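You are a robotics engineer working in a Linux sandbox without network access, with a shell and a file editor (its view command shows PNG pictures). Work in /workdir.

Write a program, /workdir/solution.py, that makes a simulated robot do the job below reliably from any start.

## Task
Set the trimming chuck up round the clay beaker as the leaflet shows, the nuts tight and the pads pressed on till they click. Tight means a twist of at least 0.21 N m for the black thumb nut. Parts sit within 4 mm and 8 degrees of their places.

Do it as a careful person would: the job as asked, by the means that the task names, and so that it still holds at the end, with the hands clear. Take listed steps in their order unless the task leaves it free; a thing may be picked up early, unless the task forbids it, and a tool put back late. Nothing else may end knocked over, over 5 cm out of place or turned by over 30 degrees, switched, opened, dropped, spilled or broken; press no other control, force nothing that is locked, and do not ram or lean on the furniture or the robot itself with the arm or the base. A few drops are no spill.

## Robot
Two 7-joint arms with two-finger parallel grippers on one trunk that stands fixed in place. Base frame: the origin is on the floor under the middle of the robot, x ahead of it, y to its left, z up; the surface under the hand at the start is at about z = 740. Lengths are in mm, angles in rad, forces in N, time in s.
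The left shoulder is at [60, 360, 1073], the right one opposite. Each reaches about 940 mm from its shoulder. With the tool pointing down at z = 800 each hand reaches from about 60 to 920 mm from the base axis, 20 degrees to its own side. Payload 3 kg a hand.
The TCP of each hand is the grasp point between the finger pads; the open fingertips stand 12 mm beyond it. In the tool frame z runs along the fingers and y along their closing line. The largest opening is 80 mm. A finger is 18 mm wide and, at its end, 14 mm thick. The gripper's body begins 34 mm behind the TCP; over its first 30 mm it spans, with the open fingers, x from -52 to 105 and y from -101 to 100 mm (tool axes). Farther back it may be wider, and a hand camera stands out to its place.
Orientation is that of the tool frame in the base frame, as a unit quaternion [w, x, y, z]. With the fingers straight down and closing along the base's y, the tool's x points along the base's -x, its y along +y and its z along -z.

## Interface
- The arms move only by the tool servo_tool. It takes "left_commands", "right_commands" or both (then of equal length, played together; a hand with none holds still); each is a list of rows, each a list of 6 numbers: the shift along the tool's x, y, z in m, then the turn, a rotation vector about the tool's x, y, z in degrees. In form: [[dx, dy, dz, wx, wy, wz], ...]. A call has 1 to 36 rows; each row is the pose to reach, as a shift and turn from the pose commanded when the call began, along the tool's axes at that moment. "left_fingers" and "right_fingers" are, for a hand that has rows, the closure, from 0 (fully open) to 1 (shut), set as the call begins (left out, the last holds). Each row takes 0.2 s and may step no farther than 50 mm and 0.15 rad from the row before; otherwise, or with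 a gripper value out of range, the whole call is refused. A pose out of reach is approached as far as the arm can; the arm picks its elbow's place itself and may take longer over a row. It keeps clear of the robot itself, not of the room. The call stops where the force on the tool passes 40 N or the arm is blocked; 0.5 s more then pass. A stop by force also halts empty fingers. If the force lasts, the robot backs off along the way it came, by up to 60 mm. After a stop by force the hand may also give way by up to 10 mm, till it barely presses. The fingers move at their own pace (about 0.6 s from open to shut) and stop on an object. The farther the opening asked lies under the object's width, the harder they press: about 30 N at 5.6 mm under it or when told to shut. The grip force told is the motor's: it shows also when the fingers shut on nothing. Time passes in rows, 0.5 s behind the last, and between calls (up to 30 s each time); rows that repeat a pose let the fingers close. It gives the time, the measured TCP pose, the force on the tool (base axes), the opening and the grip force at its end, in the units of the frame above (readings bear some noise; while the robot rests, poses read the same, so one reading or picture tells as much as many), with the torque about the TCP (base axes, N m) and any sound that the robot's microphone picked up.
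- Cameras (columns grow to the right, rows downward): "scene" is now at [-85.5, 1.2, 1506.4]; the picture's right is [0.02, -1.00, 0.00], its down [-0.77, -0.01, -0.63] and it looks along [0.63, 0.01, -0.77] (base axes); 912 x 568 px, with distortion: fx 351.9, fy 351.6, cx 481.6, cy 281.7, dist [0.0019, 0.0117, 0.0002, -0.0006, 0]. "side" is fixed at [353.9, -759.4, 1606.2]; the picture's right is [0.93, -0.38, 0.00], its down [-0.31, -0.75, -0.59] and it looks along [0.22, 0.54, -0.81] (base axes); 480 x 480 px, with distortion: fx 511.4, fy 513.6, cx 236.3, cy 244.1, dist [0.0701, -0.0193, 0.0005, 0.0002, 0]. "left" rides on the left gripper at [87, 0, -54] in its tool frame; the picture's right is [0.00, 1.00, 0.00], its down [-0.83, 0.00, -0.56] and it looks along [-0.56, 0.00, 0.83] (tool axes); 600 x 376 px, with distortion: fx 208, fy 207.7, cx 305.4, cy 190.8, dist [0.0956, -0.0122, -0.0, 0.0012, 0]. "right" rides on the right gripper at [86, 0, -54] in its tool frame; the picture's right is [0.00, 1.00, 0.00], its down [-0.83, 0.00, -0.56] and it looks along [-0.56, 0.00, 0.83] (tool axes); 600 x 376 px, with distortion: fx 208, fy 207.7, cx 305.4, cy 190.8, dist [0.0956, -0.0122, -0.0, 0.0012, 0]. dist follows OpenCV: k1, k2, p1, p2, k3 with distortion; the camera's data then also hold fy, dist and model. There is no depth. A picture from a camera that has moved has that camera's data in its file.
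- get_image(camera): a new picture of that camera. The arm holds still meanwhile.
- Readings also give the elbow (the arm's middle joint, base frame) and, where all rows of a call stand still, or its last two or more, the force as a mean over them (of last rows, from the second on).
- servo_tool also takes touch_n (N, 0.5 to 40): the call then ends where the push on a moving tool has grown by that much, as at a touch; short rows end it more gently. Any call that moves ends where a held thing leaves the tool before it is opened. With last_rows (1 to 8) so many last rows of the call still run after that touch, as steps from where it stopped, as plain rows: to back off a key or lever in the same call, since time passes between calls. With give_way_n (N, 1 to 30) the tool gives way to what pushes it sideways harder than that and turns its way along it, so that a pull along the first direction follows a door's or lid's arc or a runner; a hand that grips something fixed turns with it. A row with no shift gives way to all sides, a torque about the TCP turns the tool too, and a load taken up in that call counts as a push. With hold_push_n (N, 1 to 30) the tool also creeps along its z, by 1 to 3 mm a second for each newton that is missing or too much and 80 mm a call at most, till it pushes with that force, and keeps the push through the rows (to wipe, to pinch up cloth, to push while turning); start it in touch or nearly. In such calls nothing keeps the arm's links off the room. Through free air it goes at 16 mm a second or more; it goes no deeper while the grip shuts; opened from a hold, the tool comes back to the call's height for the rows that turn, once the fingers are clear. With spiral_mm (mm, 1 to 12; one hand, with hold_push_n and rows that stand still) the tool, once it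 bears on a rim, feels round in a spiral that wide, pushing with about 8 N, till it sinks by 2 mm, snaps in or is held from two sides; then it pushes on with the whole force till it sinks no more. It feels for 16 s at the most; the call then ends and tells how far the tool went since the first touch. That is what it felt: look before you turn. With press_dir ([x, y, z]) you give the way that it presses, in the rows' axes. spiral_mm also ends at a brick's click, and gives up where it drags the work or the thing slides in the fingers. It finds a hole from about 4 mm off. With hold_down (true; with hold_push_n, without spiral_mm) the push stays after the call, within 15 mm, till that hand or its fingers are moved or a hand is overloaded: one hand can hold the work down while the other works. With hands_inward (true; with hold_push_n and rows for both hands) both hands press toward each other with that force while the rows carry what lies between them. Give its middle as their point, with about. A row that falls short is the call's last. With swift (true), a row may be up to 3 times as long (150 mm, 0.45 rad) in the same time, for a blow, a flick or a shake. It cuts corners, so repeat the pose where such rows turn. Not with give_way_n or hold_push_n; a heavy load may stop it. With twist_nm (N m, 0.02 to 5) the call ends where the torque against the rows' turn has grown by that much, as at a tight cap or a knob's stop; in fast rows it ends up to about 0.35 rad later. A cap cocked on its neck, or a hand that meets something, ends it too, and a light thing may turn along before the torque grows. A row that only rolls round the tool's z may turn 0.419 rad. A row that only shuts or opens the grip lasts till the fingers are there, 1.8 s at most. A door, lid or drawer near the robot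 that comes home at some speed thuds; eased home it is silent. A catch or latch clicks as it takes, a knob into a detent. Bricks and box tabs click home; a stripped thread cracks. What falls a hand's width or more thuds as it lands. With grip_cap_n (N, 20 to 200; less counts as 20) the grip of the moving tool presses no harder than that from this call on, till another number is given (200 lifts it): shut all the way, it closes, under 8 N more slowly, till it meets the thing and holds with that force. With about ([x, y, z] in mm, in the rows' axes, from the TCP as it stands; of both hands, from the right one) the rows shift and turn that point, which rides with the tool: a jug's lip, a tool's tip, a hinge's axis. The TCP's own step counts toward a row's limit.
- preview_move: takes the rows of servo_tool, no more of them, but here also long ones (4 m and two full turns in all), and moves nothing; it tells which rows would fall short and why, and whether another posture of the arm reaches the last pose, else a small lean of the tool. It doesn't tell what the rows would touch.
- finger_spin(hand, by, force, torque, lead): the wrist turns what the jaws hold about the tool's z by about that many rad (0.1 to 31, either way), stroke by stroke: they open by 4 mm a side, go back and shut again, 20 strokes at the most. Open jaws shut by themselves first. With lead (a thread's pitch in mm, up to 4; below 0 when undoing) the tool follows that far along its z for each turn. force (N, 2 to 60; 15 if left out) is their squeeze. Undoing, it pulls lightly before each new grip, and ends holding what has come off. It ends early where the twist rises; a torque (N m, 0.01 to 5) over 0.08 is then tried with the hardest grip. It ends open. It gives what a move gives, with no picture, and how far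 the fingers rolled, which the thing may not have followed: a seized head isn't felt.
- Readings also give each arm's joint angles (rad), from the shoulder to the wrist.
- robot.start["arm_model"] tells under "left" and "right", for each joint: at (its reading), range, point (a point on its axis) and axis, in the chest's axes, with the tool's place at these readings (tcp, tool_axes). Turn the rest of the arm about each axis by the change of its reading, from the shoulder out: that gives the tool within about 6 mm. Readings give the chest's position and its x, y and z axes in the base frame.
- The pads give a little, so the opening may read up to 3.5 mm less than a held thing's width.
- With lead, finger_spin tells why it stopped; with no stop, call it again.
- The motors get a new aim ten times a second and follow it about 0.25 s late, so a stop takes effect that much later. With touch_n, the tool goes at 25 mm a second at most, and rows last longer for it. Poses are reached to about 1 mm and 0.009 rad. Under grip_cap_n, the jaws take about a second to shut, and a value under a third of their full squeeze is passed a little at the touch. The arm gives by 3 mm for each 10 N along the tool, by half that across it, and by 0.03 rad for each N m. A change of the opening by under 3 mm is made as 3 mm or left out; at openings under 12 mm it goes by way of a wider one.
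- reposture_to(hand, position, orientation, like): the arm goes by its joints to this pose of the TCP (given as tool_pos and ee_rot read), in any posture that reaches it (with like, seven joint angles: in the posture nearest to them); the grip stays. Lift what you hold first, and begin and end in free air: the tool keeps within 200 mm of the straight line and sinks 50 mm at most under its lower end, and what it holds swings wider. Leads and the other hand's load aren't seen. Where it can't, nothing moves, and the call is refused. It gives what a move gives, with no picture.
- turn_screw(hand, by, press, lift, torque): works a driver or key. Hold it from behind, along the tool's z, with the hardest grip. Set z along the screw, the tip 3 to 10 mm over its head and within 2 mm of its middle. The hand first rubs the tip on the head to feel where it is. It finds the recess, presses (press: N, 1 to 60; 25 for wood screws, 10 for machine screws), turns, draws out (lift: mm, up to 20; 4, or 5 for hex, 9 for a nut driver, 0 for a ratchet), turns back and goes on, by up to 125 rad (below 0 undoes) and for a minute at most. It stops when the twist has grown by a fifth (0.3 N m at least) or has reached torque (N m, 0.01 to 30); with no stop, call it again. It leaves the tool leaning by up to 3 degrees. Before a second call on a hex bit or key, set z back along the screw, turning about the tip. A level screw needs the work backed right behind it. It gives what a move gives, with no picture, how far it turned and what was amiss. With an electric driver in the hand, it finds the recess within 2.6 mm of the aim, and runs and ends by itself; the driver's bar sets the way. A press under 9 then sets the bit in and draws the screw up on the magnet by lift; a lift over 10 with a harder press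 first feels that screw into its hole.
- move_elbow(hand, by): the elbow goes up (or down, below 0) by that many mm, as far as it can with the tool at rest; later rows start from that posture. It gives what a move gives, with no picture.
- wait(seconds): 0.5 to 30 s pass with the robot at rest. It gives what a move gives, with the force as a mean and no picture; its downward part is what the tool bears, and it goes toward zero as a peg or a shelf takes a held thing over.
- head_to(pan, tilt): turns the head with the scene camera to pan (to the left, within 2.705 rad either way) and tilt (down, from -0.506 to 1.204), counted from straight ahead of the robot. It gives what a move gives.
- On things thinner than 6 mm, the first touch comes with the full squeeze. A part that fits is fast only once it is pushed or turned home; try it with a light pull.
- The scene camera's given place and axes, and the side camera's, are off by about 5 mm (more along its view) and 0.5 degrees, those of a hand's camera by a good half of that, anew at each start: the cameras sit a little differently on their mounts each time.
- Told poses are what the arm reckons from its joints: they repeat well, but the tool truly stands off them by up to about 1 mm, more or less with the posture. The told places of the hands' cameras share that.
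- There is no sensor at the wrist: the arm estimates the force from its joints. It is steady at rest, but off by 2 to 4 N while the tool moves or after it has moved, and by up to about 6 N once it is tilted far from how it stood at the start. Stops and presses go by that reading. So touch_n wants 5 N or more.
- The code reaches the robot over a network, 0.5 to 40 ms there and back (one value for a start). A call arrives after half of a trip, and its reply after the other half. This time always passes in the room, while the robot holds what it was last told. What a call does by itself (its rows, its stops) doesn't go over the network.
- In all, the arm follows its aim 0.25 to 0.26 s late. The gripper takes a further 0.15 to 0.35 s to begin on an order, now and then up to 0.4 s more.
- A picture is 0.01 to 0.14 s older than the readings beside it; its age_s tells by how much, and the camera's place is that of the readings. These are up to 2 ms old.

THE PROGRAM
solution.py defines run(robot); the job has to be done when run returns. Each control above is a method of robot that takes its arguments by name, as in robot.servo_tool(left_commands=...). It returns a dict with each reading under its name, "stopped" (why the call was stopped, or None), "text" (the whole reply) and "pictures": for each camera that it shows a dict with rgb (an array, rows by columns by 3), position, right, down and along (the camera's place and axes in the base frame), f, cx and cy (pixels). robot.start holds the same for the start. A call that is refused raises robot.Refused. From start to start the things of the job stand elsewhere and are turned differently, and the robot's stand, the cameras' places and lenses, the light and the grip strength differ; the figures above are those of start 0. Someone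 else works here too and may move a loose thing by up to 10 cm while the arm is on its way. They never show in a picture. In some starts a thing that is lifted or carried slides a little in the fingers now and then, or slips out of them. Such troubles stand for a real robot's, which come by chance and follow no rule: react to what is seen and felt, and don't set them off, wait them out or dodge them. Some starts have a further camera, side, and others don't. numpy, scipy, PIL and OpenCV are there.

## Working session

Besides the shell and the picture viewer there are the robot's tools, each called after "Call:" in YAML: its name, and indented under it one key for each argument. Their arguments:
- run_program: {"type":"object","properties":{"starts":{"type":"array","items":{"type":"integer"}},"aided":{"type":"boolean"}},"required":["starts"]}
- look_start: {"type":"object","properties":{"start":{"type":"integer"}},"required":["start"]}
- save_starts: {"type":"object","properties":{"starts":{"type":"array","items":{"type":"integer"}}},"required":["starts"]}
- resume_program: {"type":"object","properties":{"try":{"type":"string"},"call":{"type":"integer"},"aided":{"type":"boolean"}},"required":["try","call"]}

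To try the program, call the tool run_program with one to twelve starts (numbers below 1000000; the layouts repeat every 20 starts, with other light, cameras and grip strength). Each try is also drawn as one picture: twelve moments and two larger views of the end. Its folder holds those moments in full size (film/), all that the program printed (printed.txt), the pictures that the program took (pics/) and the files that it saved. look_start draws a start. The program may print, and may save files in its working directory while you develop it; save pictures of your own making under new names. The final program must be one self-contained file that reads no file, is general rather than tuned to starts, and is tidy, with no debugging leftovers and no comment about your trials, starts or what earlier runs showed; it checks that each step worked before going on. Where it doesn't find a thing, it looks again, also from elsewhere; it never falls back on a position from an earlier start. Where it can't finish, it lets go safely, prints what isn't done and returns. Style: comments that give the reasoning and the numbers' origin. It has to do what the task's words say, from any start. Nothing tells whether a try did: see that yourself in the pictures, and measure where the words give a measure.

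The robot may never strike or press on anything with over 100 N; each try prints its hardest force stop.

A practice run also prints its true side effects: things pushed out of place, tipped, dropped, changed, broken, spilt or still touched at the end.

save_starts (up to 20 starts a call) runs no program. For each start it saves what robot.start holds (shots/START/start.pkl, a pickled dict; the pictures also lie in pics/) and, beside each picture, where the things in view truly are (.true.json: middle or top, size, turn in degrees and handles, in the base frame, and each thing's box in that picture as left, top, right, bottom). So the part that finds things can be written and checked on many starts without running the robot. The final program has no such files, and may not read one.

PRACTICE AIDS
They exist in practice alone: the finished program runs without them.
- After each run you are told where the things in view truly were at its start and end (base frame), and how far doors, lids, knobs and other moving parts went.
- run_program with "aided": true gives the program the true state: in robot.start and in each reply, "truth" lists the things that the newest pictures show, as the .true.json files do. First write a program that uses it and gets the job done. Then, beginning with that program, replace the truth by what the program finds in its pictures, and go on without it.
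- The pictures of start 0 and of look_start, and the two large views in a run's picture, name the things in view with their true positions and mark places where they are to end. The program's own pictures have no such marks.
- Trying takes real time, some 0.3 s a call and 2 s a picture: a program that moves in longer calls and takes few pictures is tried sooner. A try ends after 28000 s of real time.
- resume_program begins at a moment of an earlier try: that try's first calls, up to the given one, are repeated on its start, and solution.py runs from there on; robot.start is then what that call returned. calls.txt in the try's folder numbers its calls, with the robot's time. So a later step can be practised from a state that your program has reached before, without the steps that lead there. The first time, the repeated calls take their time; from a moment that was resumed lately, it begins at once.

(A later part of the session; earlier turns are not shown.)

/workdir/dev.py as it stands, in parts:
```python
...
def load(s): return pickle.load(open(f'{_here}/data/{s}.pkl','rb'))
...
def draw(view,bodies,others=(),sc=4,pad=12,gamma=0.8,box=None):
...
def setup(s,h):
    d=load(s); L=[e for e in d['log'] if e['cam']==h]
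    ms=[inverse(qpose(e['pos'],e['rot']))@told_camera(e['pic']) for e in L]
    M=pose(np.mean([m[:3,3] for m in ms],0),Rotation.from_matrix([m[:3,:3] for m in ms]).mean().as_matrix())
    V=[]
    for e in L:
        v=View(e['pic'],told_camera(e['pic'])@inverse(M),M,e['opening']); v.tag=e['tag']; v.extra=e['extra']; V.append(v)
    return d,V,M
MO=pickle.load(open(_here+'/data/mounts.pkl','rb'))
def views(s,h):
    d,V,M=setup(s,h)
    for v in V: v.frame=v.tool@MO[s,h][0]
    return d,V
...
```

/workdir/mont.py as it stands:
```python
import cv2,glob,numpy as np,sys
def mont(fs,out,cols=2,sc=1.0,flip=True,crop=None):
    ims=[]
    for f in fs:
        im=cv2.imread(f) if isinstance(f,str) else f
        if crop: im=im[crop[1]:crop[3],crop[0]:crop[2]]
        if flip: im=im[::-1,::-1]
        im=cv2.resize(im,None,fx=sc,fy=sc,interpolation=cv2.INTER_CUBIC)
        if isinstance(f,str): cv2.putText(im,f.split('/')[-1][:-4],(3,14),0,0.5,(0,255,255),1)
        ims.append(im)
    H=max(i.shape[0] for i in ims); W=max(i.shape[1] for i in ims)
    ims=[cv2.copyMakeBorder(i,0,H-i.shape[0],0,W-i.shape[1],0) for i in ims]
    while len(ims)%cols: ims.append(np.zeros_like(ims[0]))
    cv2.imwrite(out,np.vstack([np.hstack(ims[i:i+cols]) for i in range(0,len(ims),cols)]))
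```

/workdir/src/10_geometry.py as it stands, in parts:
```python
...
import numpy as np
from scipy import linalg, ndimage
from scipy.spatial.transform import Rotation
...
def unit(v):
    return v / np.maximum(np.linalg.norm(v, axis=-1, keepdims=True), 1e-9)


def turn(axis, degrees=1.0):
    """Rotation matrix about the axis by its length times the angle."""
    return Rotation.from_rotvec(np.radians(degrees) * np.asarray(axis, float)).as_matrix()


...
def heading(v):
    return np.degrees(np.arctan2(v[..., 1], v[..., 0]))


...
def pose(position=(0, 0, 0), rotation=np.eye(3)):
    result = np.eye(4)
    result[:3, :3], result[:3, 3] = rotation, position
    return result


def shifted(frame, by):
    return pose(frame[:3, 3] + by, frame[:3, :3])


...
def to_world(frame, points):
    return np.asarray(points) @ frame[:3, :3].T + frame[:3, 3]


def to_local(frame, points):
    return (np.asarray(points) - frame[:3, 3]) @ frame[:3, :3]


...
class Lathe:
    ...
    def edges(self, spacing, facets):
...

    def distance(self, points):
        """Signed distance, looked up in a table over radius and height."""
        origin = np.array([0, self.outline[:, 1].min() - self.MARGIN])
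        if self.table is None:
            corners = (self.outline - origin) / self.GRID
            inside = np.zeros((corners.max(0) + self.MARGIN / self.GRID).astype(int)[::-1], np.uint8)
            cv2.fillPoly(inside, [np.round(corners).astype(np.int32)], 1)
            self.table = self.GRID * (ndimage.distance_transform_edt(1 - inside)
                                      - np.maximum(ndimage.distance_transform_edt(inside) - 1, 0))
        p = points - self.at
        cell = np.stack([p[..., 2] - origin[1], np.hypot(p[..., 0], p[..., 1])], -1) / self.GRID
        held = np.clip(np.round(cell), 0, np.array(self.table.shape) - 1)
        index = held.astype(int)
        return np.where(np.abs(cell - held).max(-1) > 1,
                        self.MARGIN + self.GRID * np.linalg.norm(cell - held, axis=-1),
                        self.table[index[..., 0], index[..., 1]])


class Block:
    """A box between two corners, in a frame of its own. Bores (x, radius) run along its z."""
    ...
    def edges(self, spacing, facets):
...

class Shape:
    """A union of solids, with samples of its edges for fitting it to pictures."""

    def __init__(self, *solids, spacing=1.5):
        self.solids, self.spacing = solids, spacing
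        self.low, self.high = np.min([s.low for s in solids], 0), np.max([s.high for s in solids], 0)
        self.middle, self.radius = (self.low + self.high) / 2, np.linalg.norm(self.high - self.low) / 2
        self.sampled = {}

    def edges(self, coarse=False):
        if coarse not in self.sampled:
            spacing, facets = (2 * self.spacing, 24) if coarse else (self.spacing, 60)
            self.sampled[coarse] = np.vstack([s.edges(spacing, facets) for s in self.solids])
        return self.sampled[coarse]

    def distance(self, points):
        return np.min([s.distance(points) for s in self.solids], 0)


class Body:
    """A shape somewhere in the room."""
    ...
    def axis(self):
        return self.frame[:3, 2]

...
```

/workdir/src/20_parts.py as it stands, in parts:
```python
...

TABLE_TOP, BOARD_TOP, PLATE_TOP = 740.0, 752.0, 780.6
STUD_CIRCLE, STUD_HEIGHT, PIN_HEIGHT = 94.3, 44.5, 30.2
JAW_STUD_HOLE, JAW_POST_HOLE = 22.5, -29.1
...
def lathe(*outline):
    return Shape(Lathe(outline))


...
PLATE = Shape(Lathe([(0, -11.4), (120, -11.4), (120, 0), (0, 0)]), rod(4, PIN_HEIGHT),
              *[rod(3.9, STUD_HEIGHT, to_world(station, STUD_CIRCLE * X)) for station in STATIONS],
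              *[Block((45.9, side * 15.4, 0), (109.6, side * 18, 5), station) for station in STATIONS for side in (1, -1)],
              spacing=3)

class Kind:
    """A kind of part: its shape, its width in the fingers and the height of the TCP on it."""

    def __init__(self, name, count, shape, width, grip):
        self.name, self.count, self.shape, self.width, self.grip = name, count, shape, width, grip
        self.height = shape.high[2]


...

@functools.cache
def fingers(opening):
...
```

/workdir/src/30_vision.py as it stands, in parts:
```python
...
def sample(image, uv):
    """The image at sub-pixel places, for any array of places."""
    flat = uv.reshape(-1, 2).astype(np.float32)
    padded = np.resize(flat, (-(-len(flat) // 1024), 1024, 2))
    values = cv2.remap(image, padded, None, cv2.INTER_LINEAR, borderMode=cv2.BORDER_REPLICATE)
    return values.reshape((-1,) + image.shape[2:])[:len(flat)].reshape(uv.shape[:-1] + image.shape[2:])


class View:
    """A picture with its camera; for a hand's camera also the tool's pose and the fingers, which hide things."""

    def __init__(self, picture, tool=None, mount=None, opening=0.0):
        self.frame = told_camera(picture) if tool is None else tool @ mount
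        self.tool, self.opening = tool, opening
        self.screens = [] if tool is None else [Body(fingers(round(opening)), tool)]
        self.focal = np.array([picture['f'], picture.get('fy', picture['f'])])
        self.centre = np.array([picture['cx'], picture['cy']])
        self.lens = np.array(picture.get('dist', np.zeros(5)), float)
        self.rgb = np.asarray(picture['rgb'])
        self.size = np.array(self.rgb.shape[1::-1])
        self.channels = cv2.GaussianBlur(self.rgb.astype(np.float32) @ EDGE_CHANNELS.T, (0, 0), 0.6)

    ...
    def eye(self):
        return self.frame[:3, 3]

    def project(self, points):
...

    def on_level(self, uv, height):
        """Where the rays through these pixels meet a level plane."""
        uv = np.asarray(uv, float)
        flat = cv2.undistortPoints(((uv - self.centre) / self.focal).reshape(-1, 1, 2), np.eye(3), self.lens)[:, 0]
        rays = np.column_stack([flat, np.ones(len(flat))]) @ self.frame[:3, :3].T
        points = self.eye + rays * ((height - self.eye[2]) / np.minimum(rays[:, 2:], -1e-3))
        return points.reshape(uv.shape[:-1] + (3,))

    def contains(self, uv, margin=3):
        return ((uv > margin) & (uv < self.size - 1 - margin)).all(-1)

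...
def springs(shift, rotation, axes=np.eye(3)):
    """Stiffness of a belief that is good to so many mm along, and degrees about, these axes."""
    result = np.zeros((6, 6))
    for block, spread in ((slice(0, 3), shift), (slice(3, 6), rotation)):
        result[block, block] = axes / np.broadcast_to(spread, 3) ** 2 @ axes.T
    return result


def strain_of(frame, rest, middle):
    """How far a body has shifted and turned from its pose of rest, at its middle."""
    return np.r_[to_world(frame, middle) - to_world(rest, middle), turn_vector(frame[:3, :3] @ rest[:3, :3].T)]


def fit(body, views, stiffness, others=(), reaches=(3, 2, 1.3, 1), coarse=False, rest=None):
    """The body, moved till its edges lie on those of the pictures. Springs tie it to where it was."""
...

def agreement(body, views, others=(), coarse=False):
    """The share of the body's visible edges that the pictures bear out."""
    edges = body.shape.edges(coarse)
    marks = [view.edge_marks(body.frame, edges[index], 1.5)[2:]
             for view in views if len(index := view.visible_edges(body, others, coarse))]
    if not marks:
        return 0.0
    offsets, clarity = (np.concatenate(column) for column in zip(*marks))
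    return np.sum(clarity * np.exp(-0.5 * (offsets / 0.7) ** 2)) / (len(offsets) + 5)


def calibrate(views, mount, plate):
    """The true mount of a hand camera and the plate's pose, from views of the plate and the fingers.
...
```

View /workdir/tmp/a.png

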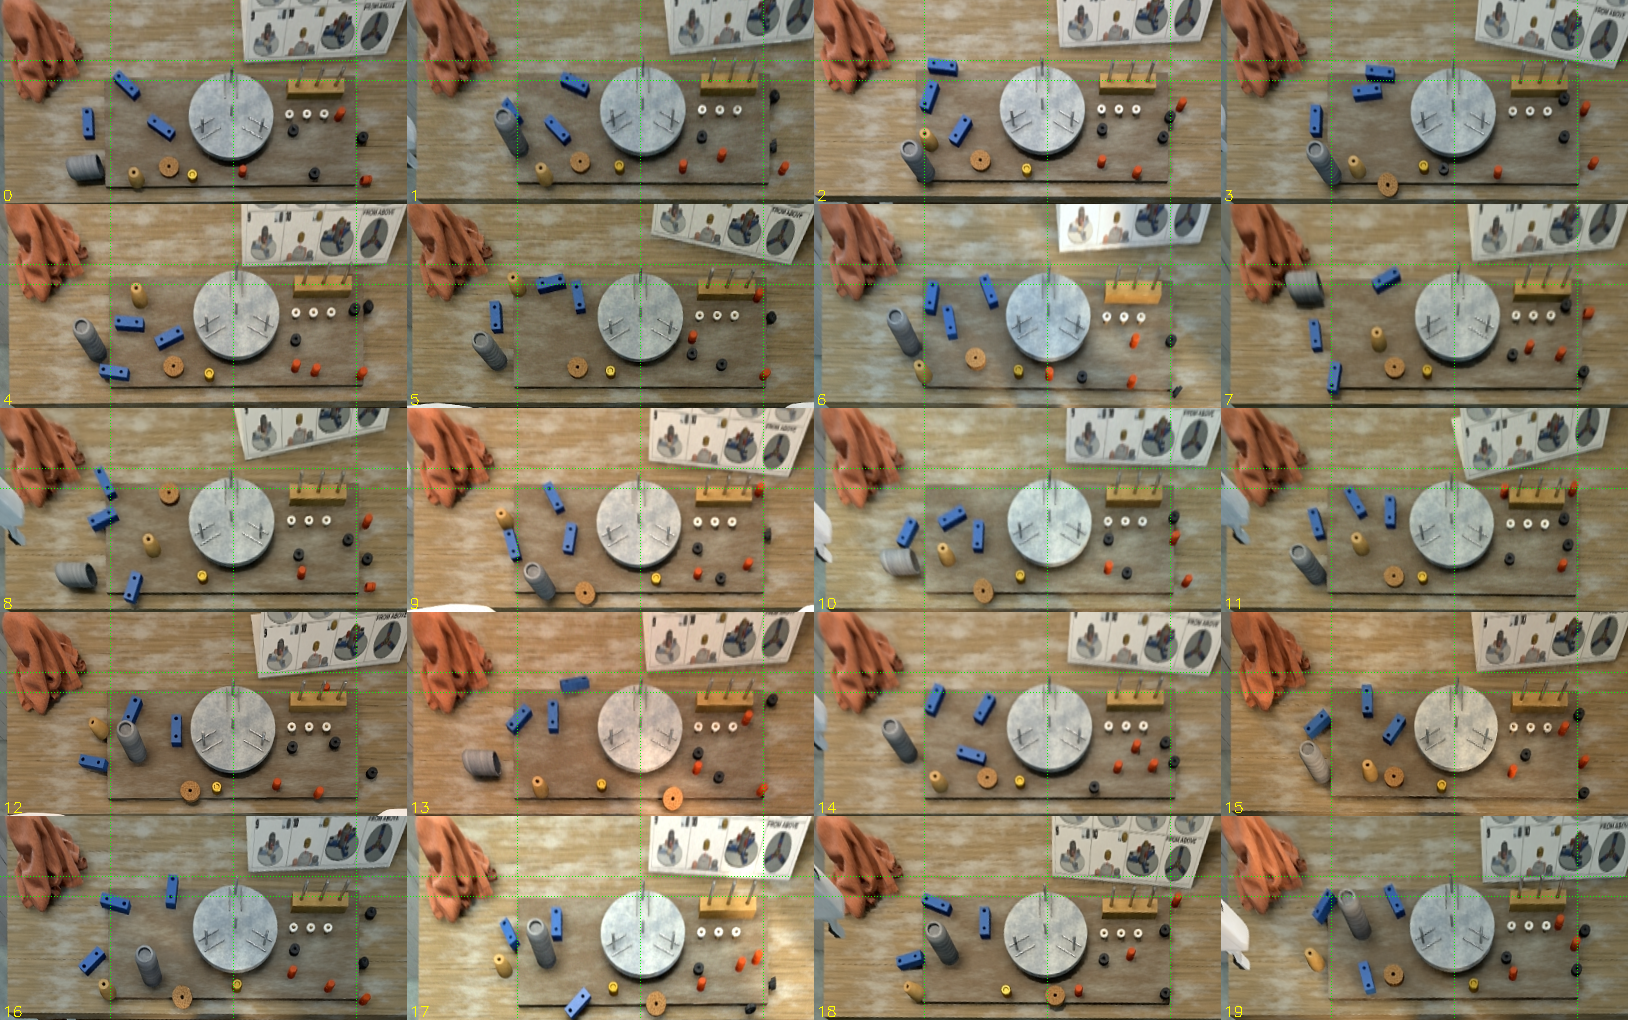

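```bash
cd /workdir
export OMP_NUM_THREADS=1; python - <<'E'
from dev import *
ims=[]
for s,h in((11,'right'),(7,'left')):
    d,V=views(s,h); ims.append(V[0].rgb[::-1,::-1,::-1].copy())
d=load(11); ims.append(cv2.resize([e for e in d['log'] if e['cam']=='scene'][0]['pic']['rgb'][80:268,460:760,::-1],None,fx=2,fy=2))
sd=cv2.imread(glob.glob('shots/0/pics/*side.png')[0]); ims.append(sd[:376])
mont(ims,'tmp/a.png',2,1,False)
# rack fit
out=[]
for s in (2,4,6,8,13,14,16):
    d,V=views(s,'right'); P=MO[s,'right'][1]; vs=[v for v in V if v.tag=='survey' or 'post' in v.tag or 'washer' in v.tag]
    best=[]
    for l in(76,77.5,79):
      for w in (18,19,20,21):
        for h in(20,21,22,23,24):
            b=Body(Shape(Block((-w,-l,0),(w,l,h)),spacing=5),pose((P[0,3]+90,P[1,3]-245,752)))
            best.append((round(agreement(b,vs),2),l,w,h))
    print(s,sorted(best)[-2:])
E
```

```text
2 [(np.float64(0.58), 79, 20, 22), (np.float64(0.6), 79, 20, 21)]
4 [(np.float64(0.53), 77.5, 20, 22), (np.float64(0.6), 79, 20, 22)]
6 [(np.float64(0.56), 77.5, 20, 21), (np.float64(0.62), 79, 20, 21)]
8 [(np.float64(0.56), 77.5, 20, 22), (np.float64(0.61), 79, 20, 22)]
13 [(np.float64(0.57), 79, 20, 21), (np.float64(0.58), 79, 20, 22)]
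14 [(np.float64(0.56), 77.5, 20, 22), (np.float64(0.62), 79, 20, 22)]
16 [(np.float64(0.56), 79, 20, 23), (np.float64(0.62), 79, 20, 22)]
```

View /workdir/tmp/a.png

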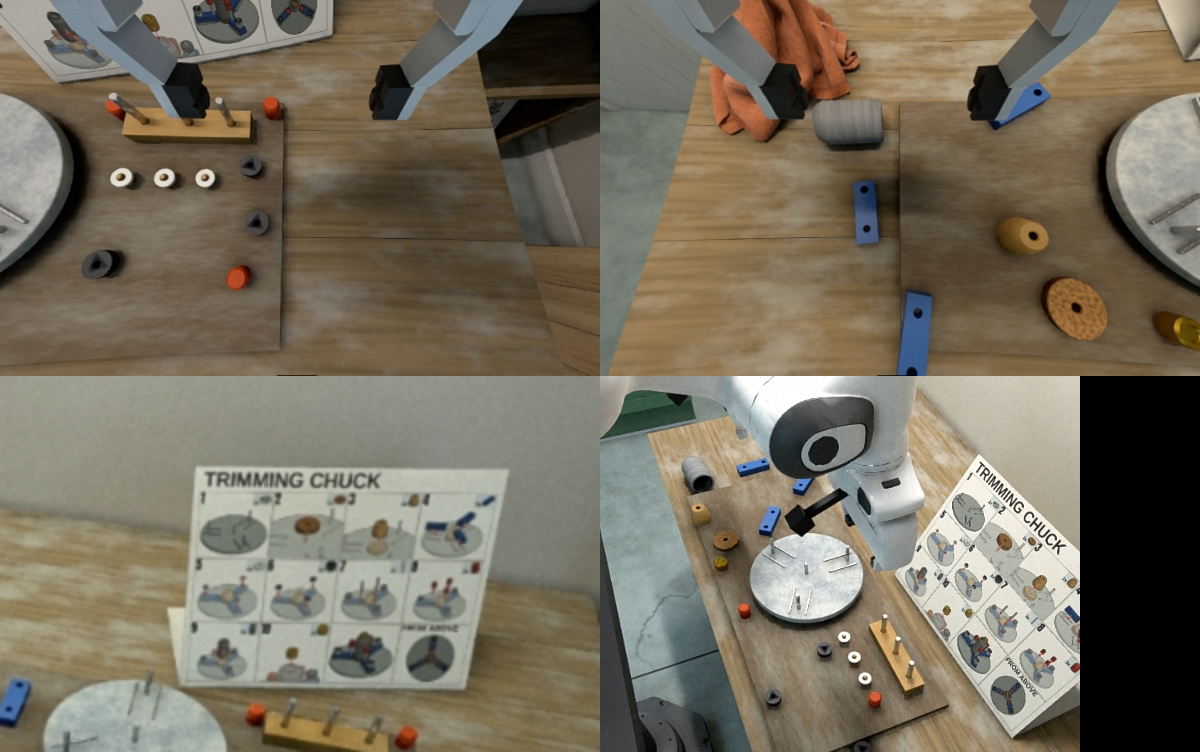

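```bash
cd /workdir && export OMP_NUM_THREADS=1; python - <<'E'
from dev import *
d=load(11); v=View([e for e in d['log'] if e['cam']=='scene'][0]['pic']); c=np.array(d['truth'][0]['centre'])*(1,1,0)
b=v.on_level([(549,236),(693,236.5)],740)-c; print(b,np.linalg.norm(b[0]-b[1]))
for z in(950,1000,1030,1060):
    t=v.on_level([(558,125),(714.5,126.5)],z)-c; print(z,np.linalg.norm(t[0]-t[1]),t[0]-b[0],t[1]-b[1])
d,V=views(11,'right'); print(V[0].on_level([(599-57,375-82),(599-333,375-37)],740)-c)
d,V=views(7,'left'); c=np.array(d['truth'][0]['centre'])*(1,1,0); print(V[0].on_level([(599-u,375-w) for u,w in((165,141),(118,130),(108,50),(258,65),(215,100),(225,15))],742)-c)
E
```

```text
[[ 160.26  -34.95  740.  ]
 [ 265.71 -446.36  740.  ]] 424.7104514319475
950 459.9394020531115 [255.93  37.87 210.  ] [255.78   1.56 210.  ]
1000 418.74833971627544 [155.81  32.71 260.  ] [146.23  36.49 260.  ]
1030 394.0337023141738 [ 95.74  29.61 290.  ] [ 80.51  57.45 290.  ]
1060 369.3190649120721 [ 35.67  26.51 320.  ] [ 14.78  78.42 320.  ]
[[ 168.15  -36.07  740.  ]
 [ 269.83 -450.57  740.  ]]
[[ 76.29 564.01 742.  ]
 [ 91.56 629.35 742.  ]
 [226.03 665.24 742.  ]
 [211.49 435.1  742.  ]
 [146.54 499.03 742.  ]
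 [305.4  492.93 742.  ]]
```

```bash
cd /workdir
python - <<'E'
s=open('src/20_parts.py').read()
a=s.index('class Kind:'); b=s.index('@functools.cache')
s=s[:a]+'''def ramp(value, low, high):
    return np.clip((value - low) / (high - low), 0, 1)


# How well a pixel fits a colour, from 0 to 1. Red and yellow are log ratios of red to green and of green
# to blue, with the plate as white (the bench's wood has about 0.17 and 0.22); light is the log ratio to the wood.
COLOURS = {
    'blue': lambda red, yellow, light: ramp(-yellow, 0.1, 0.3) * ramp(-red, 0, 0.15),
    'red': lambda red, yellow, light: ramp(red, 0.5, 0.7),
    'orange': lambda red, yellow, light: ramp(red, 0.35, 0.5),
    'brass': lambda red, yellow, light: ramp(yellow - red, 0.45, 0.7),
    'tan': lambda red, yellow, light: (ramp(red + yellow, 0.55, 0.72) * ramp(-red, -0.7, -0.55)
                                       * ramp(red - yellow, -0.9, -0.7)),
    'grey': lambda red, yellow, light: ramp(-red - yellow, -0.27, -0.15) * ramp(yellow, -0.25, -0.12),
    'black': lambda red, yellow, light: COLOURS['grey'](red, yellow, light) * ramp(-light, -0.1, 0.2),
    'white': lambda red, yellow, light: ramp(-red - yellow, -0.42, -0.25) * ramp(light, 0.15, 0.4),
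}


class Kind:
    """A kind of part: its look, its width in the fingers and the height of the TCP on it."""

    def __init__(self, name, count, colour, shape, width, grip, reversible=False):
        self.name, self.count, self.colour, self.shape = name, count, colour, shape
        self.width, self.grip, self.reversible, self.height = width, grip, reversible, shape.high[2]


MAT = Kind('cork mat', 1, 'tan', lathe((4.6, 0), (28.8, 0), (28.8, 11), (4.6, 11)), 58, 14, reversible=True)
CONE = Kind('cone', 1, 'tan', lathe((4.5, 0), (22.5, 0), (22.5, 12), (15.5, 36.8), (4.5, 36.8)), 45, 15)
JAW = Kind('jaw', 3, 'blue', Shape(Block((-40.5, -14, 0), (40.5, 14, 17.6), bores=((JAW_POST_HOLE, 5.3),
                                                                                  (JAW_STUD_HOLE, 4.6)))),
           28, 18.5, reversible=True)
WASHER = Kind('washer', 3, 'white', lathe((5.1, 0), (12, 0), (12, 3.4), (5.1, 3.4)), 24, 11.5, reversible=True)
NUT = Kind('thumb nut', 3, 'black', lathe((3.9, 0), (8.5, 0), (8.5, 5.8), (14.7, 5.8), (14.7, 16.7), (3.9, 16.7)),
           28.5, 16)
POST = Kind('post', 3, 'grey', lathe((0, 0), (3.8, 0), (4.85, 1.2), (4.85, 68.8), (3.8, 70), (0, 70)), 10, 61,
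            reversible=True)
PAD = Kind('pad', 3, 'red', lathe((5.5, 0), (10, 0), (11.45, 0.8), (11.45, 21.9), (9.3, 26.1), (0, 26.1), (0, 16),
                                  (5.5, 16)), 23, 17)
BEAKER = Kind('beaker', 1, 'grey', lathe((24.5, 0), (28.8, 0), (28.8, 76), (22, 88), (16.3, 88), (16.3, 82), (0, 82),
                                         (0, 76), (24.5, 72)), 57.5, 81)
SPINNER = Kind('spinner', 1, 'brass', lathe((0, 0), (14.1, 0), (14.1, 16.3), (12.6, 19.4), (7.9, 19.4), (6.5, 17.4),
                                            (0, 17.4)), 28, 19.5)

# The kit's board, round the plate's middle, with the rack for the posts and the pegs for the washers.
BOARD_LOW, BOARD_HIGH = np.array([-180, -370]), np.array([140, 370])
RACK_HOLES = [(90, y, 0) for y in (-190, -245, -300)]
PEGS = [(15, y, 0) for y in (-170, -220, -270)]
RACK = Shape(Block((70, -324, 0), (110, -166, 22)))
PEG = lathe((0, 0), (7, 0), (7, 12), (3.5, 12), (3.5, 19), (0, 19))
# The leaflet is an A3 card that leans back by 34 degrees; the block is a little larger and steeper.
LEAFLET = Shape(Block((0, -225, 0), (40, 225, 315), pose(rotation=turn(Y, 31))), spacing=50)


'''+s[b:]
s=s.replace('TABLE_TOP, BOARD_TOP, PLATE_TOP = 740.0, 752.0, 780.6','TABLE_TOP, BOARD_TOP, PLATE_TOP = 740.0, 752.0, 780.7')
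open('src/20_parts.py','w').write(s)
s=open('src/30_vision.py').read()
s=s.replace('''    def __init__(self, picture, tool=None, mount=None, opening=0.0):''','''    def __init__(self, picture, tool=None, mount=None, opening=0.0, white=np.ones(3)):''')
s=s.replace('''        self.tool, self.opening = tool, opening
''','''        self.tool, self.opening, self.white, self.tints = tool, opening, white, {}
''')
s=s.replace('''    def contains(self, uv''','''    def likeness(self, colour):
        """A picture of how well each pixel fits the colour."""
        key = colour, tuple(self.white)
        if key not in self.tints:
            logs = np.log(cv2.GaussianBlur(self.rgb.astype(np.float32), (0, 0), 0.8) / self.white + 6)
            red, yellow = logs[..., 0] - logs[..., 1], logs[..., 1] - logs[..., 2]
            wood = (np.abs(red - 0.17) < 0.08) & (np.abs(yellow - 0.22) < 0.13)
            light = logs[..., 1] - np.median(logs[..., 1][wood] if wood.mean() > 0.02 else logs[..., 1])
            self.tints[key] = COLOURS[colour](red, yellow, light).astype(np.float32)
        return self.tints[key]

    def cover(self, bodies, grown=0):
        """A picture that is 1 where these bodies would be seen."""
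        mask = np.zeros(self.size[::-1], np.uint8)
        for body in bodies:
            for points in body.shape.hulls:
                points = to_world(body.frame, points)
                points = points[to_local(self.frame, points)[:, 2] > 5]
                if len(points) > 2:
                    cv2.fillConvexPoly(mask, cv2.convexHull(np.round(8 * self.project(points)).astype(np.int32)), 1, shift=3)
        return cv2.dilate(mask, np.ones((2 * grown + 1,) * 2)) if grown else mask

    def contains(self, uv''')
s=s.replace('''    def on_level(self, uv, height):
        """Where the rays through these pixels meet a level plane."""
        uv = np.asarray(uv, float)
        flat = cv2.undistortPoints(((uv - self.centre) / self.focal).reshape(-1, 1, 2), np.eye(3), self.lens)[:, 0]
        rays = np.column_stack([flat, np.ones(len(flat))]) @ self.frame[:3, :3].T
        points = self.eye + rays * ((height - self.eye[2]) / np.minimum(rays[:, 2:], -1e-3))
        return points.reshape(uv.shape[:-1] + (3,))

''','')
open('src/30_vision.py','w').write(s)
s=open('src/10_geometry.py').read()
s=s.replace('''    def distance(self, points):
        return np.min([s.distance(points) for s in self.solids], 0)
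''','''    @functools.cached_property
    def hulls(self):
        """For each solid, the points that span it."""
        clouds = [solid.edges(self.spacing, 12)[:, :3] for solid in self.solids]
        return [cloud[spatial.ConvexHull(cloud).vertices] for cloud in clouds]

    def distance(self, points):
        return np.min([s.distance(points) for s in self.solids], 0)
''')
s=s.replace('from scipy import linalg, ndimage','from scipy import linalg, ndimage, spatial, stats')
s=s.replace('''class Shape:''','''class Heap:
    """Something crumpled, known only by the cells of a level grid that it covers. It rises from its border."""

    def __init__(self, grid, covered, slope):
        self.low, self.cell = grid[0, 0], grid[1, 0, 0] - grid[0, 0, 0]
        self.heights = slope * self.cell * ndimage.distance_transform_edt(covered)
        self.high = grid[-1, -1] + self.heights.max() * Z

    def distance(self, points):
        p = points - self.low
        i, j = (np.clip(np.round(p[..., k] / self.cell), 0, self.heights.shape[k] - 1).astype(int) for k in (0, 1))
        return np.where(self.heights[i, j] > 0, p[..., 2] - self.heights[i, j], np.inf)


class Shape:''')
open('src/10_geometry.py','w').write(s)
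E
cat >> dev.py <<'E'
def on_level(self, uv, height):
    uv = np.asarray(uv, float)
    flat = cv2.undistortPoints(((uv - self.centre) / self.focal).reshape(-1, 1, 2), np.eye(3), self.lens)[:, 0]
    rays = np.column_stack([flat, np.ones(len(flat))]) @ self.frame[:3, :3].T
    return (self.eye + rays * ((height - self.eye[2]) / np.minimum(rays[:, 2:], -1e-3))).reshape(uv.shape[:-1] + (3,))
View.on_level=on_level
E
cat > src/50_finding.py <<'E'


# ----------------------------------------------------------------------------
# Finding things
# ----------------------------------------------------------------------------

CELL = 3.0


def level_grid(low, high, height):
    x, y = np.meshgrid(np.arange(low[0], high[0], CELL), np.arange(low[1], high[1], CELL), indexing='ij')
    return np.stack([x, y, np.full_like(x, height)], -1)


def level_map(grid, views, images, masks):
    """The mean over the views of what their images show at a level grid, and how many views see each cell."""
    total = weight = 0
    for view, image, mask in zip(views, images, masks):
        uv = view.project(grid)
        seen = view.contains(uv) & (sample(mask, uv) == 0)
        total, weight = total + seen * sample(image, uv), weight + seen
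    return total / np.maximum(weight, 1), weight


def spots(values, seen, inner, outer):
    """How far the values in a disc round each cell exceed those in a ring round it (radii in mm)."""
    size = int(outer[1] / CELL)
    radii = CELL * np.hypot(*np.mgrid[-size:size + 1, -size:size + 1])
    means = []
    for kernel in (radii <= inner, (radii >= outer[0]) & (radii <= outer[1])):
        kernel, weight = (kernel / kernel.sum()).astype(np.float32), (seen > 0).astype(np.float32)
        means.append(cv2.filter2D(weight * values.astype(np.float32), -1, kernel)
                     / np.maximum(cv2.filter2D(weight, -1, kernel), 0.5))
    return means[0] - means[1]


def peaks(grid, values, apart, least):
    """The grid's places with the highest values, highest first."""
    values = values.copy()
    while values.max() > least:
        place = grid[np.unravel_index(values.argmax(), values.shape)]
        yield place
        values[np.linalg.norm(grid - place, axis=-1) < apart] = least


def find_plate(views, low, high):
    """The plate is a disc that is less warm in colour than the wood round it. Gives it and how well it fits."""
    grid = level_grid(np.subtract(low, 160), np.add(high, 160), PLATE_TOP)
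    cool = [np.log((view.rgb[..., 2] + np.float32(6)) / (view.rgb[..., 0] + np.float32(6))) for view in views]
    values, seen = level_map(grid, views, [c - np.median(c) for c in cool], [view.cover(view.screens, 3) for view in views])
    inside = ((grid[..., :2] >= low) & (grid[..., :2] <= high)).all(-1)
    found = []
    for place in itertools.islice(peaks(grid, inside * spots(values, seen, 115, (125, 155)), 60, 0.02), 3):
        plate = fit(Body(PLATE, pose(place)), views, springs((9, 9, 0.5), 0.1), reaches=(7, 5, 3), coarse=True)
        turns = [Body(PLATE, plate.frame @ pose(rotation=turn(Z, yaw))) for yaw in range(-60, 60, 3)]
        plate = max(turns, key=lambda body: agreement(body, views, coarse=True, slack=2))
        plate = fit(plate, views, springs((5, 5, 0.5), (0.1, 0.1, 3)), reaches=(3, 2), coarse=True)
        found.append((agreement(plate, views, coarse=True, slack=2), plate))
    return max(found, key=lambda pair: pair[0], default=(0, None))


def white_of(view, plate):
    """The colour of the bare plate in this camera, as gains of red, green and blue."""
    points = to_world(plate.frame, level_grid((-70, -70), (70, 70), 0))
    colour = np.median(sample(view.rgb, view.project(points)).reshape(-1, 3), 0)
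    return colour / colour[1]


def largest_patch(mask):
    labels, count = ndimage.label(ndimage.binary_opening(mask, iterations=3))
    return labels == 1 + np.bincount(labels.ravel(), minlength=2)[1:].argmax()


class Bench:
    """What is known of the things on the bench."""

    def __init__(self, plate):
        self.plate, self.loose, self.fitted = plate, [], []
        self.board = pose((*plate.frame[:2, 3], BOARD_TOP), turn(Z, heading(plate.frame[:3, 0])))
        self.floors = [Body(Shape(Block((-2000, -2000, 0), (2000, 2000, TABLE_TOP))), np.eye(4)),
                       Body(Shape(Block((*BOARD_LOW, -12), (*BOARD_HIGH, 0))), self.board)]
        self.holders = [Body(RACK, self.board)] + [Body(PEG, self.board @ pose(at)) for at in PEGS]
        self.bystanders = []

    def things(self, *without):
        """All that can hide a part."""
        return [body for body in [self.plate, *self.holders, *self.loose, *self.fitted] if body not in without]

    def obstacles(self, *without):
        return self.floors + self.bystanders + self.things(*without)

    def note_bystanders(self, scene):
        """Finds the cloth and the leaflet in the scene camera's view."""
        middle = self.board[:2, 3]
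        grid = level_grid(middle + (-200, -600), middle + (350, 750), TABLE_TOP + 2)
        uv = scene.project(grid)
        cloth = largest_patch(sample(scene.likeness('orange'), uv) > 0.5)
        if cloth.sum() * CELL ** 2 > 100 ** 2:
            self.bystanders.append(Body(Shape(Heap(grid, cloth, slope=0.7)), np.eye(4)))
        # The leaflet's foot is the near border of the large white or grey patch behind the board.
        paper = np.maximum(sample(scene.likeness('grey'), uv), sample(scene.likeness('white'), uv)) > 0.5
        paper = largest_patch(paper & (grid[..., 0] > middle[0] + BOARD_HIGH[0]) & (np.abs(grid[..., 1] - middle[1]) < 550))
        columns = np.flatnonzero(paper.any(0))
        foot = pose(to_world(self.board, (BOARD_HIGH[0] + 10, -240, TABLE_TOP - BOARD_TOP)))
        if len(columns) * CELL > 300:
            x, y, _ = grid[paper.argmax(0)[columns], columns].T
            slope, intercept = stats.siegelslopes(x, y)
            along = y[np.abs(slope * y + intercept - x) < 8]
            centre = (along.min() + along.max()) / 2
            foot = pose((slope * centre + intercept, centre, TABLE_TOP), turn(Z, -np.degrees(np.arctan(slope))))
        self.bystanders.append(Body(LEAFLET, foot))

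    def ground(self, points):
        """The height of the table, board or plate under the points."""
        on_board = ((xy := to_local(self.board, points)[..., :2]) > BOARD_LOW).all(-1) & (xy < BOARD_HIGH).all(-1)
        on_plate = np.linalg.norm(to_local(self.plate.frame, points)[..., :2], axis=-1) < 120
        return np.where(on_plate, PLATE_TOP + SEAT, np.where(on_board, BOARD_TOP, TABLE_TOP))

    def gap(self, body):
        """How far the body floats over the ground."""
        points = to_world(body.frame, body.shape.edges(coarse=True)[:, :3])
        return np.min(points[:, 2] - self.ground(points))

    def rested(self, kind, place, rotation):
        """A part turned so, with its middle over the place, on the ground."""
        body = Body(kind.shape, pose(place - rotation @ kind.shape.middle, rotation), kind)
        body.frame[2, 3] -= self.gap(body)
        return body

    def guesses(self, kind, place):
        """The ways in which a part may rest here: upright, tilted over the board's edge, lying or upside down."""
        around = place + 0.8 * kind.shape.radius * np.array([X, Y, -X, -Y])
        drop = (self.ground(around).max() - self.ground(around)) @ unit(around - place)
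        tilts = [turn(unit(np.cross(Z, drop)), tilt) for tilt in (0, 12, 24)] if np.linalg.norm(drop) > 1 else [np.eye(3)]
        if kind is JAW:
            rotations = [tilt @ turn(Z, yaw) for tilt in tilts + [turn(X, 0)] for yaw in range(0, 180, 10)]
            rotations += [turn(Z, yaw) @ turn(X, 90) for yaw in range(0, 180, 10)]
        else:
            sideways = {NUT: (65, 90), MAT: (), WASHER: (), CONE: (105,)}.get(kind, (90,))
            rotations = tilts + [turn(Z, yaw) @ turn(Y, tilt) for tilt in sideways for yaw in range(0, 360, 15)]
            rotations += [] if kind.reversible else [turn(Y, 180)]
        return [self.rested(kind, place, rotation) for rotation in rotations]


def reversed_pose(body):
    """The body turned end for end."""
    flip = turn(Z if body.kind is JAW else X, 180)
    return Body(body.shape, body.frame @ pose(body.shape.middle - flip @ body.shape.middle, flip), body.kind)


class Search:
    """The search for one kind of part in some views, among other things that are known."""

    def __init__(self, bench, kind, views, others):
        self.bench, self.kind, self.views, self.others = bench, kind, views, others
        # Known things are blanked out, except that a part of another colour shows up on the plate.
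        blanked = [body for body in others if body is not bench.plate or kind.colour in ('grey', 'white')]
        self.masks = {view: view.cover(blanked + view.screens, 1) for view in views}

    def places(self, low, high):
        """Patches of the kind's colour and about its size."""
        shape, colour = self.kind.shape, self.kind.colour
        grid = level_grid(low, high, 0)
        grid[..., 2] = np.maximum(self.bench.ground(grid), BOARD_TOP - 6) + min(self.kind.height, self.kind.width) / 2
        values, seen = level_map(grid, self.views, [view.likeness(colour) for view in self.views], self.masks.values())
        scores = spots(values, seen, 0.8 * shape.radius, (1.1 * shape.radius, 1.1 * shape.radius + 12))
        return peaks(grid, scores, 1.2 * shape.radius, 0.08)

    def overlap(self, body, views):
        """Intersection over union of the body's outline and the pixels of its colour in and round it."""
        shared = union = 0
        for view in views:
            inside = view.cover([body])
            x, y, width, height = cv2.boundingRect(inside)
            rim = 2 + min(width, height) // 4
            window = np.s_[max(y - rim, 0):y + height + rim, max(x - rim, 0):x + width + rim]
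            free, inside = 1 - self.masks[view][window], inside[window]
            like = view.likeness(self.kind.colour)[window] * free * cv2.dilate(inside, np.ones((2 * rim + 1,) * 2))
            shared += np.sum(like * inside)
            union += np.sum(np.maximum(like, inside * free))
        return shared / (union + 20)

    def score(self, body, views):
        """Edges and colour count alike; a part that floats or sinks into the ground is less likely."""
        afloat = ramp(abs(self.bench.gap(body)), 1.5, 8)
        return (agreement(body, views, self.others, coarse=True) + self.overlap(body, views)) / 2 - 0.15 * afloat

    def best_views(self, place, count=3):
        def worth(view):
            uv = view.project(place + self.kind.shape.radius * np.array([X, Y, -X, -Y, 0 * Z]))
            return np.mean(view.contains(uv) & (sample(self.masks[view], uv) == 0)) / np.linalg.norm(view.eye - place)
        return [view for view in sorted(self.views, key=worth, reverse=True)[:count] if worth(view) > 0]

    def refined(self, body, views, reaches=(4, 3, 2, 1.3)):
        return fit(body, views, springs((5, 5, 1.5), 8), self.others, reaches, coarse=True)

    def part_at(self, place, also=()):
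        """The part's likeliest pose near the place, and its score."""
        views = self.best_views(place)
        guesses = sorted(self.bench.guesses(self.kind, place), key=lambda body: -self.overlap(body, views))
        upright = next(body for body in guesses if body.axis[2] > 0.8)
        bodies = [self.refined(body, views) for body in dict.fromkeys([*also, upright, *guesses[:5]])]
        best = max(bodies, key=lambda body: self.score(body, views))
        if self.kind is JAW or not self.kind.reversible and abs(best.axis[2]) < 0.7:
            bodies = [best, self.refined(reversed_pose(best), views, (2, 1.3))]
            best = max(bodies, key=lambda body: self.score(body, views))
        return self.score(best, views), best
E
python - <<'E'
s=open('/workdir/src/30_vision.py').read()
s=s.replace('def agreement(body, views, others=(), coarse=False):','def agreement(body, views, others=(), coarse=False, slack=0.7):')
s=s.replace('''"""The share of the body's visible edges that the pictures bear out."""''','''"""The share of the body's visible edges that the pictures bear out, to about `slack` pixels."""''')
s=s.replace("edges[index], 1.5)[2:]","edges[index], 2 * slack)[2:]").replace("np.exp(-0.5 * (offsets / 0.7) ** 2)","np.exp(-0.5 * (offsets / slack) ** 2)")
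open('/workdir/src/30_vision.py','w').write(s)
s=open('/workdir/src/20_parts.py').read()
s=s.replace("STUD_CIRCLE, STUD_HEIGHT","SEAT = 1.3  # parts come to rest this far above the plate's top as the cameras see it\nSTUD_CIRCLE, STUD_HEIGHT",1)
open('/workdir/src/20_parts.py','w').write(s)
E
cat > t_plate.py <<'E'
from dev import *
ims=[]
for s in range(20):
    d=load(s); v=View([e for e in d['log'] if e['cam']=='scene'][0]['pic']); c=d['truth'][0]['centre']; t=time.time()
    sc,p=find_plate([v],(400,-250),(850,250)); o=f'{s} scene {sc:.2f} {p.frame[:2,3]-c[:2]} {heading(p.frame[:3,0]):.0f} {time.time()-t:.1f}s'
    for h in('left','right'):
        _,V,M=setup(s,h); vs=[x for x in V if x.tag=='plate']
        sc,q=find_plate(vs[:1],p.frame[:2,3]-40,p.frame[:2,3]+40)
        m,q2=calibrate(vs,M,q); o+=f' | {sc:.2f} {abs(strain_of(m,MO[s,h][0],np.zeros(3))).max():.2f} {agreement(q2,vs):.2f}'
    print(o)
    v.frame=shifted(v.frame,q2.frame[:3,3]-p.frame[:3,3]); v.white=white_of(v,q2); B=Bench(q2); B.note_bystanders(v)
    A,C=np.meshgrid(np.arange(700,-520,-4.),np.arange(380,0,-4.)); G=np.stack([c[0]+C,c[1]+A,0*A+743],-1)
    im=sample(v.rgb,v.project(G))[...,::-1].copy()
    for b in B.bystanders:
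        m=(b.distance(G)<0).astype(np.uint8); im[m>cv2.erode(m,np.ones((3,3)))]=(0,255,0)
    ims.append(im)
mont(ims,'tmp/a.png',5,1,False)
E
export OMP_NUM_THREADS=1 OPENBLAS_NUM_THREADS=1; python t_plate.py
```

```text
0 scene 0.76 [ 0.19 11.43] 0 2.0s | 0.75 0.21 0.68 | 0.66 0.26 0.56
1 scene 0.76 [ 8.44 -6.41] -0 2.1s | 0.71 0.20 0.65 | 0.75 0.29 0.65
2 scene 0.74 [15.01 14.42] 0 2.0s | 0.69 0.19 0.61 | 0.75 0.53 0.67
3 scene 0.75 [6.94 3.31] 0 2.2s | 0.68 6.22 0.61 | 0.70 1.27 0.32
4 scene 0.74 [11.52 -5.18] 1 2.1s | 0.72 0.28 0.65 | 0.62 0.42 0.63
5 scene 0.78 [9.77 2.77] 0 2.2s | 0.74 0.94 0.39 | 0.70 0.28 0.60
6 scene 0.72 [ 3.52 -0.27] -0 2.3s | 0.73 0.21 0.66 | 0.76 0.33 0.69
7 scene 0.74 [ 4.77 -3.74] -0 2.1s | 0.71 0.27 0.63 | 0.73 0.22 0.63
8 scene 0.76 [3.95 3.29] 0 2.2s | 0.74 0.27 0.67 | 0.70 0.26 0.60
9 scene 0.70 [4.71 4.19] 0 2.2s | 0.74 0.23 0.69 | 0.72 0.25 0.63
10 scene 0.73 [ 1.93 -5.61] 0 2.3s | 0.67 0.44 0.59 | 0.62 1.15 0.23
11 scene 0.73 [-0.93  6.09] -0 2.2s | 0.50 0.31 0.62 | 0.27 0.22 0.65
12 scene 0.79 [-0.03  3.9 ] 0 2.1s | 0.22 0.77 0.13 | 0.21 0.18 0.09
13 scene 0.71 [-1.75  5.77] 0 2.2s | 0.60 0.23 0.54 | 0.70 0.43 0.65
14 scene 0.71 [-0.48 -4.92] 0 2.2s | 0.71 0.28 0.64 | 0.72 0.17 0.65
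15 scene 0.77 [ 0.8  -0.39] -0 2.3s | 0.30 0.27 0.68 | 0.48 0.33 0.70
16 scene 0.79 [10.03 -0.67] -0 2.1s | 0.64 0.23 0.50 | 0.48 0.54 0.70
17 scene 0.75 [-10.02  -4.07] 0 2.4s | 0.70 0.24 0.62 | 0.73 0.73 0.34
18 scene 0.75 [-3.62  3.26] -0 2.2s | 0.43 0.31 0.53 | 0.74 0.29 0.65
19 scene 0.78 [9.88 4.36] 0 2.0s | 0.65 0.39 0.56 | 0.73 0.27 0.64
```

View /workdir/tmp/a.png

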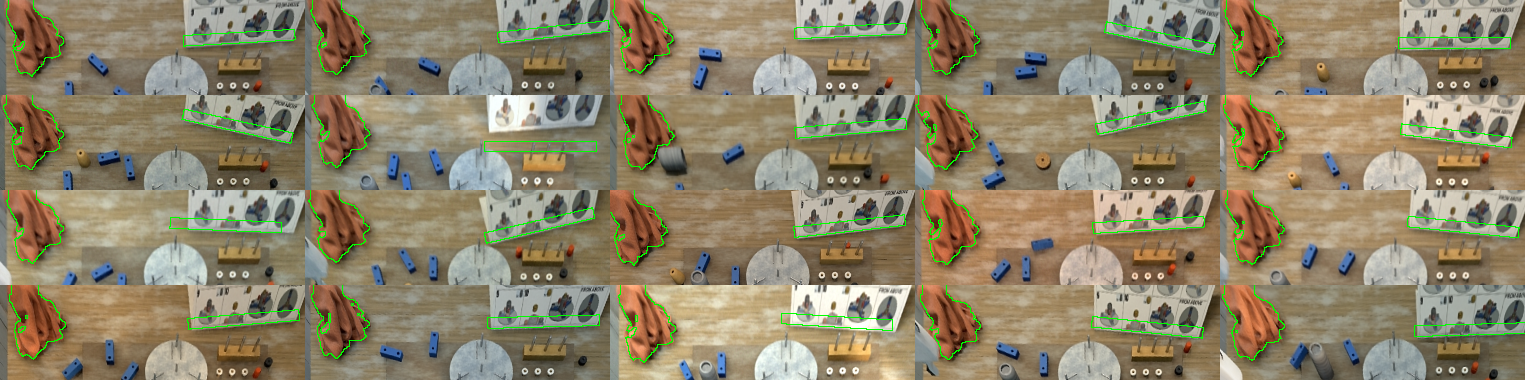

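```bash
cd /workdir && export OMP_NUM_THREADS=1 OPENBLAS_NUM_THREADS=1; python - <<'E'
from dev import *
ims=[]
for s,h in((12,'left'),(3,'left'),(3,'right'),(10,'right')):
    d,V,M=setup(s,h); vs=[x for x in V if x.tag=='plate']; c=np.array(d['truth'][0]['centre'][:2])
    sc,q=find_plate(vs[:1],c-40,c+40); print(s,h,sc,strain_of(q.frame,MO[s,h][1],np.zeros(3)),'true mount',strain_of(MO[s,h][0],M,np.zeros(3)))
    m,q2=calibrate(vs,M,q); print(strain_of(m,M,np.zeros(3)),strain_of(q2.frame,MO[s,h][1],np.zeros(3)),[round(agreement(q2,[v]),2) for v in vs])
    for v in vs: v.frame=v.tool@MO[s,h][0]
    print([round(agreement(Body(PLATE,MO[s,h][1]),[v]),2) for v in vs])
    vs[0].frame=vs[0].tool@m
    ims.append(draw(vs[0],[q2],sc=1.1,box=(0,0,600,376),gamma=1))
mont(ims,'tmp/a.png',2,1,False)
E
```

```text
12 left 0.2136957604993867 [  3.72 -23.74  -0.11   0.     0.01  -5.96] true mount [ 1.71  3.97 -2.77  0.18  0.16  0.29]
[ 2.02  3.3  -2.28  0.07 -0.04 -0.  ] [ -0.98 -20.25  -0.14   0.     0.01  -7.04] [np.float64(0.12), np.float64(0.13), np.float64(0.13)]
[np.float64(0.48), np.float64(0.5), np.float64(0.56)]
3 left 0.6846120958440828 [ 7.84 -1.77 -6.72 -0.   -0.15 -0.26] true mount [ 6.6   1.   -7.54 -0.05  0.38 -0.36]
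[ 6.55  1.59 -1.34  0.02  0.39 -0.1 ] [-0.04  0.01 -6.22 -0.11 -0.06 -0.28] [np.float64(0.57), np.float64(0.58), np.float64(0.65)]
[np.float64(0.57), np.float64(0.59), np.float64(0.65)]
3 right 0.6978371470412473 [ 4.42 -2.08 -4.16 -0.01 -0.1   0.01] true mount [ 3.65  2.52 -4.83  0.09  0.22 -0.  ]
[ 4.4   2.93 -3.56  0.19 -0.43  0.16] [ 0.31  0.15 -3.44 -0.04 -0.07 -0.36] [np.float64(0.28), np.float64(0.35), np.float64(0.33)]
[np.float64(0.58), np.float64(0.64), np.float64(0.55)]
10 right 0.6228054937155626 [ 0.06  1.8   4.9   0.05 -0.06  0.32] true mount [-0.05 -0.82  4.75  0.1   0.12  0.44]
[-0.55 -1.72  3.61  0.01  0.94  0.07] [ 0.07 -1.42  4.26  0.02 -0.11  0.41] [np.float64(0.19), np.float64(0.29), np.float64(0.19)]
[np.float64(0.53), np.float64(0.57), np.float64(0.45)]
```

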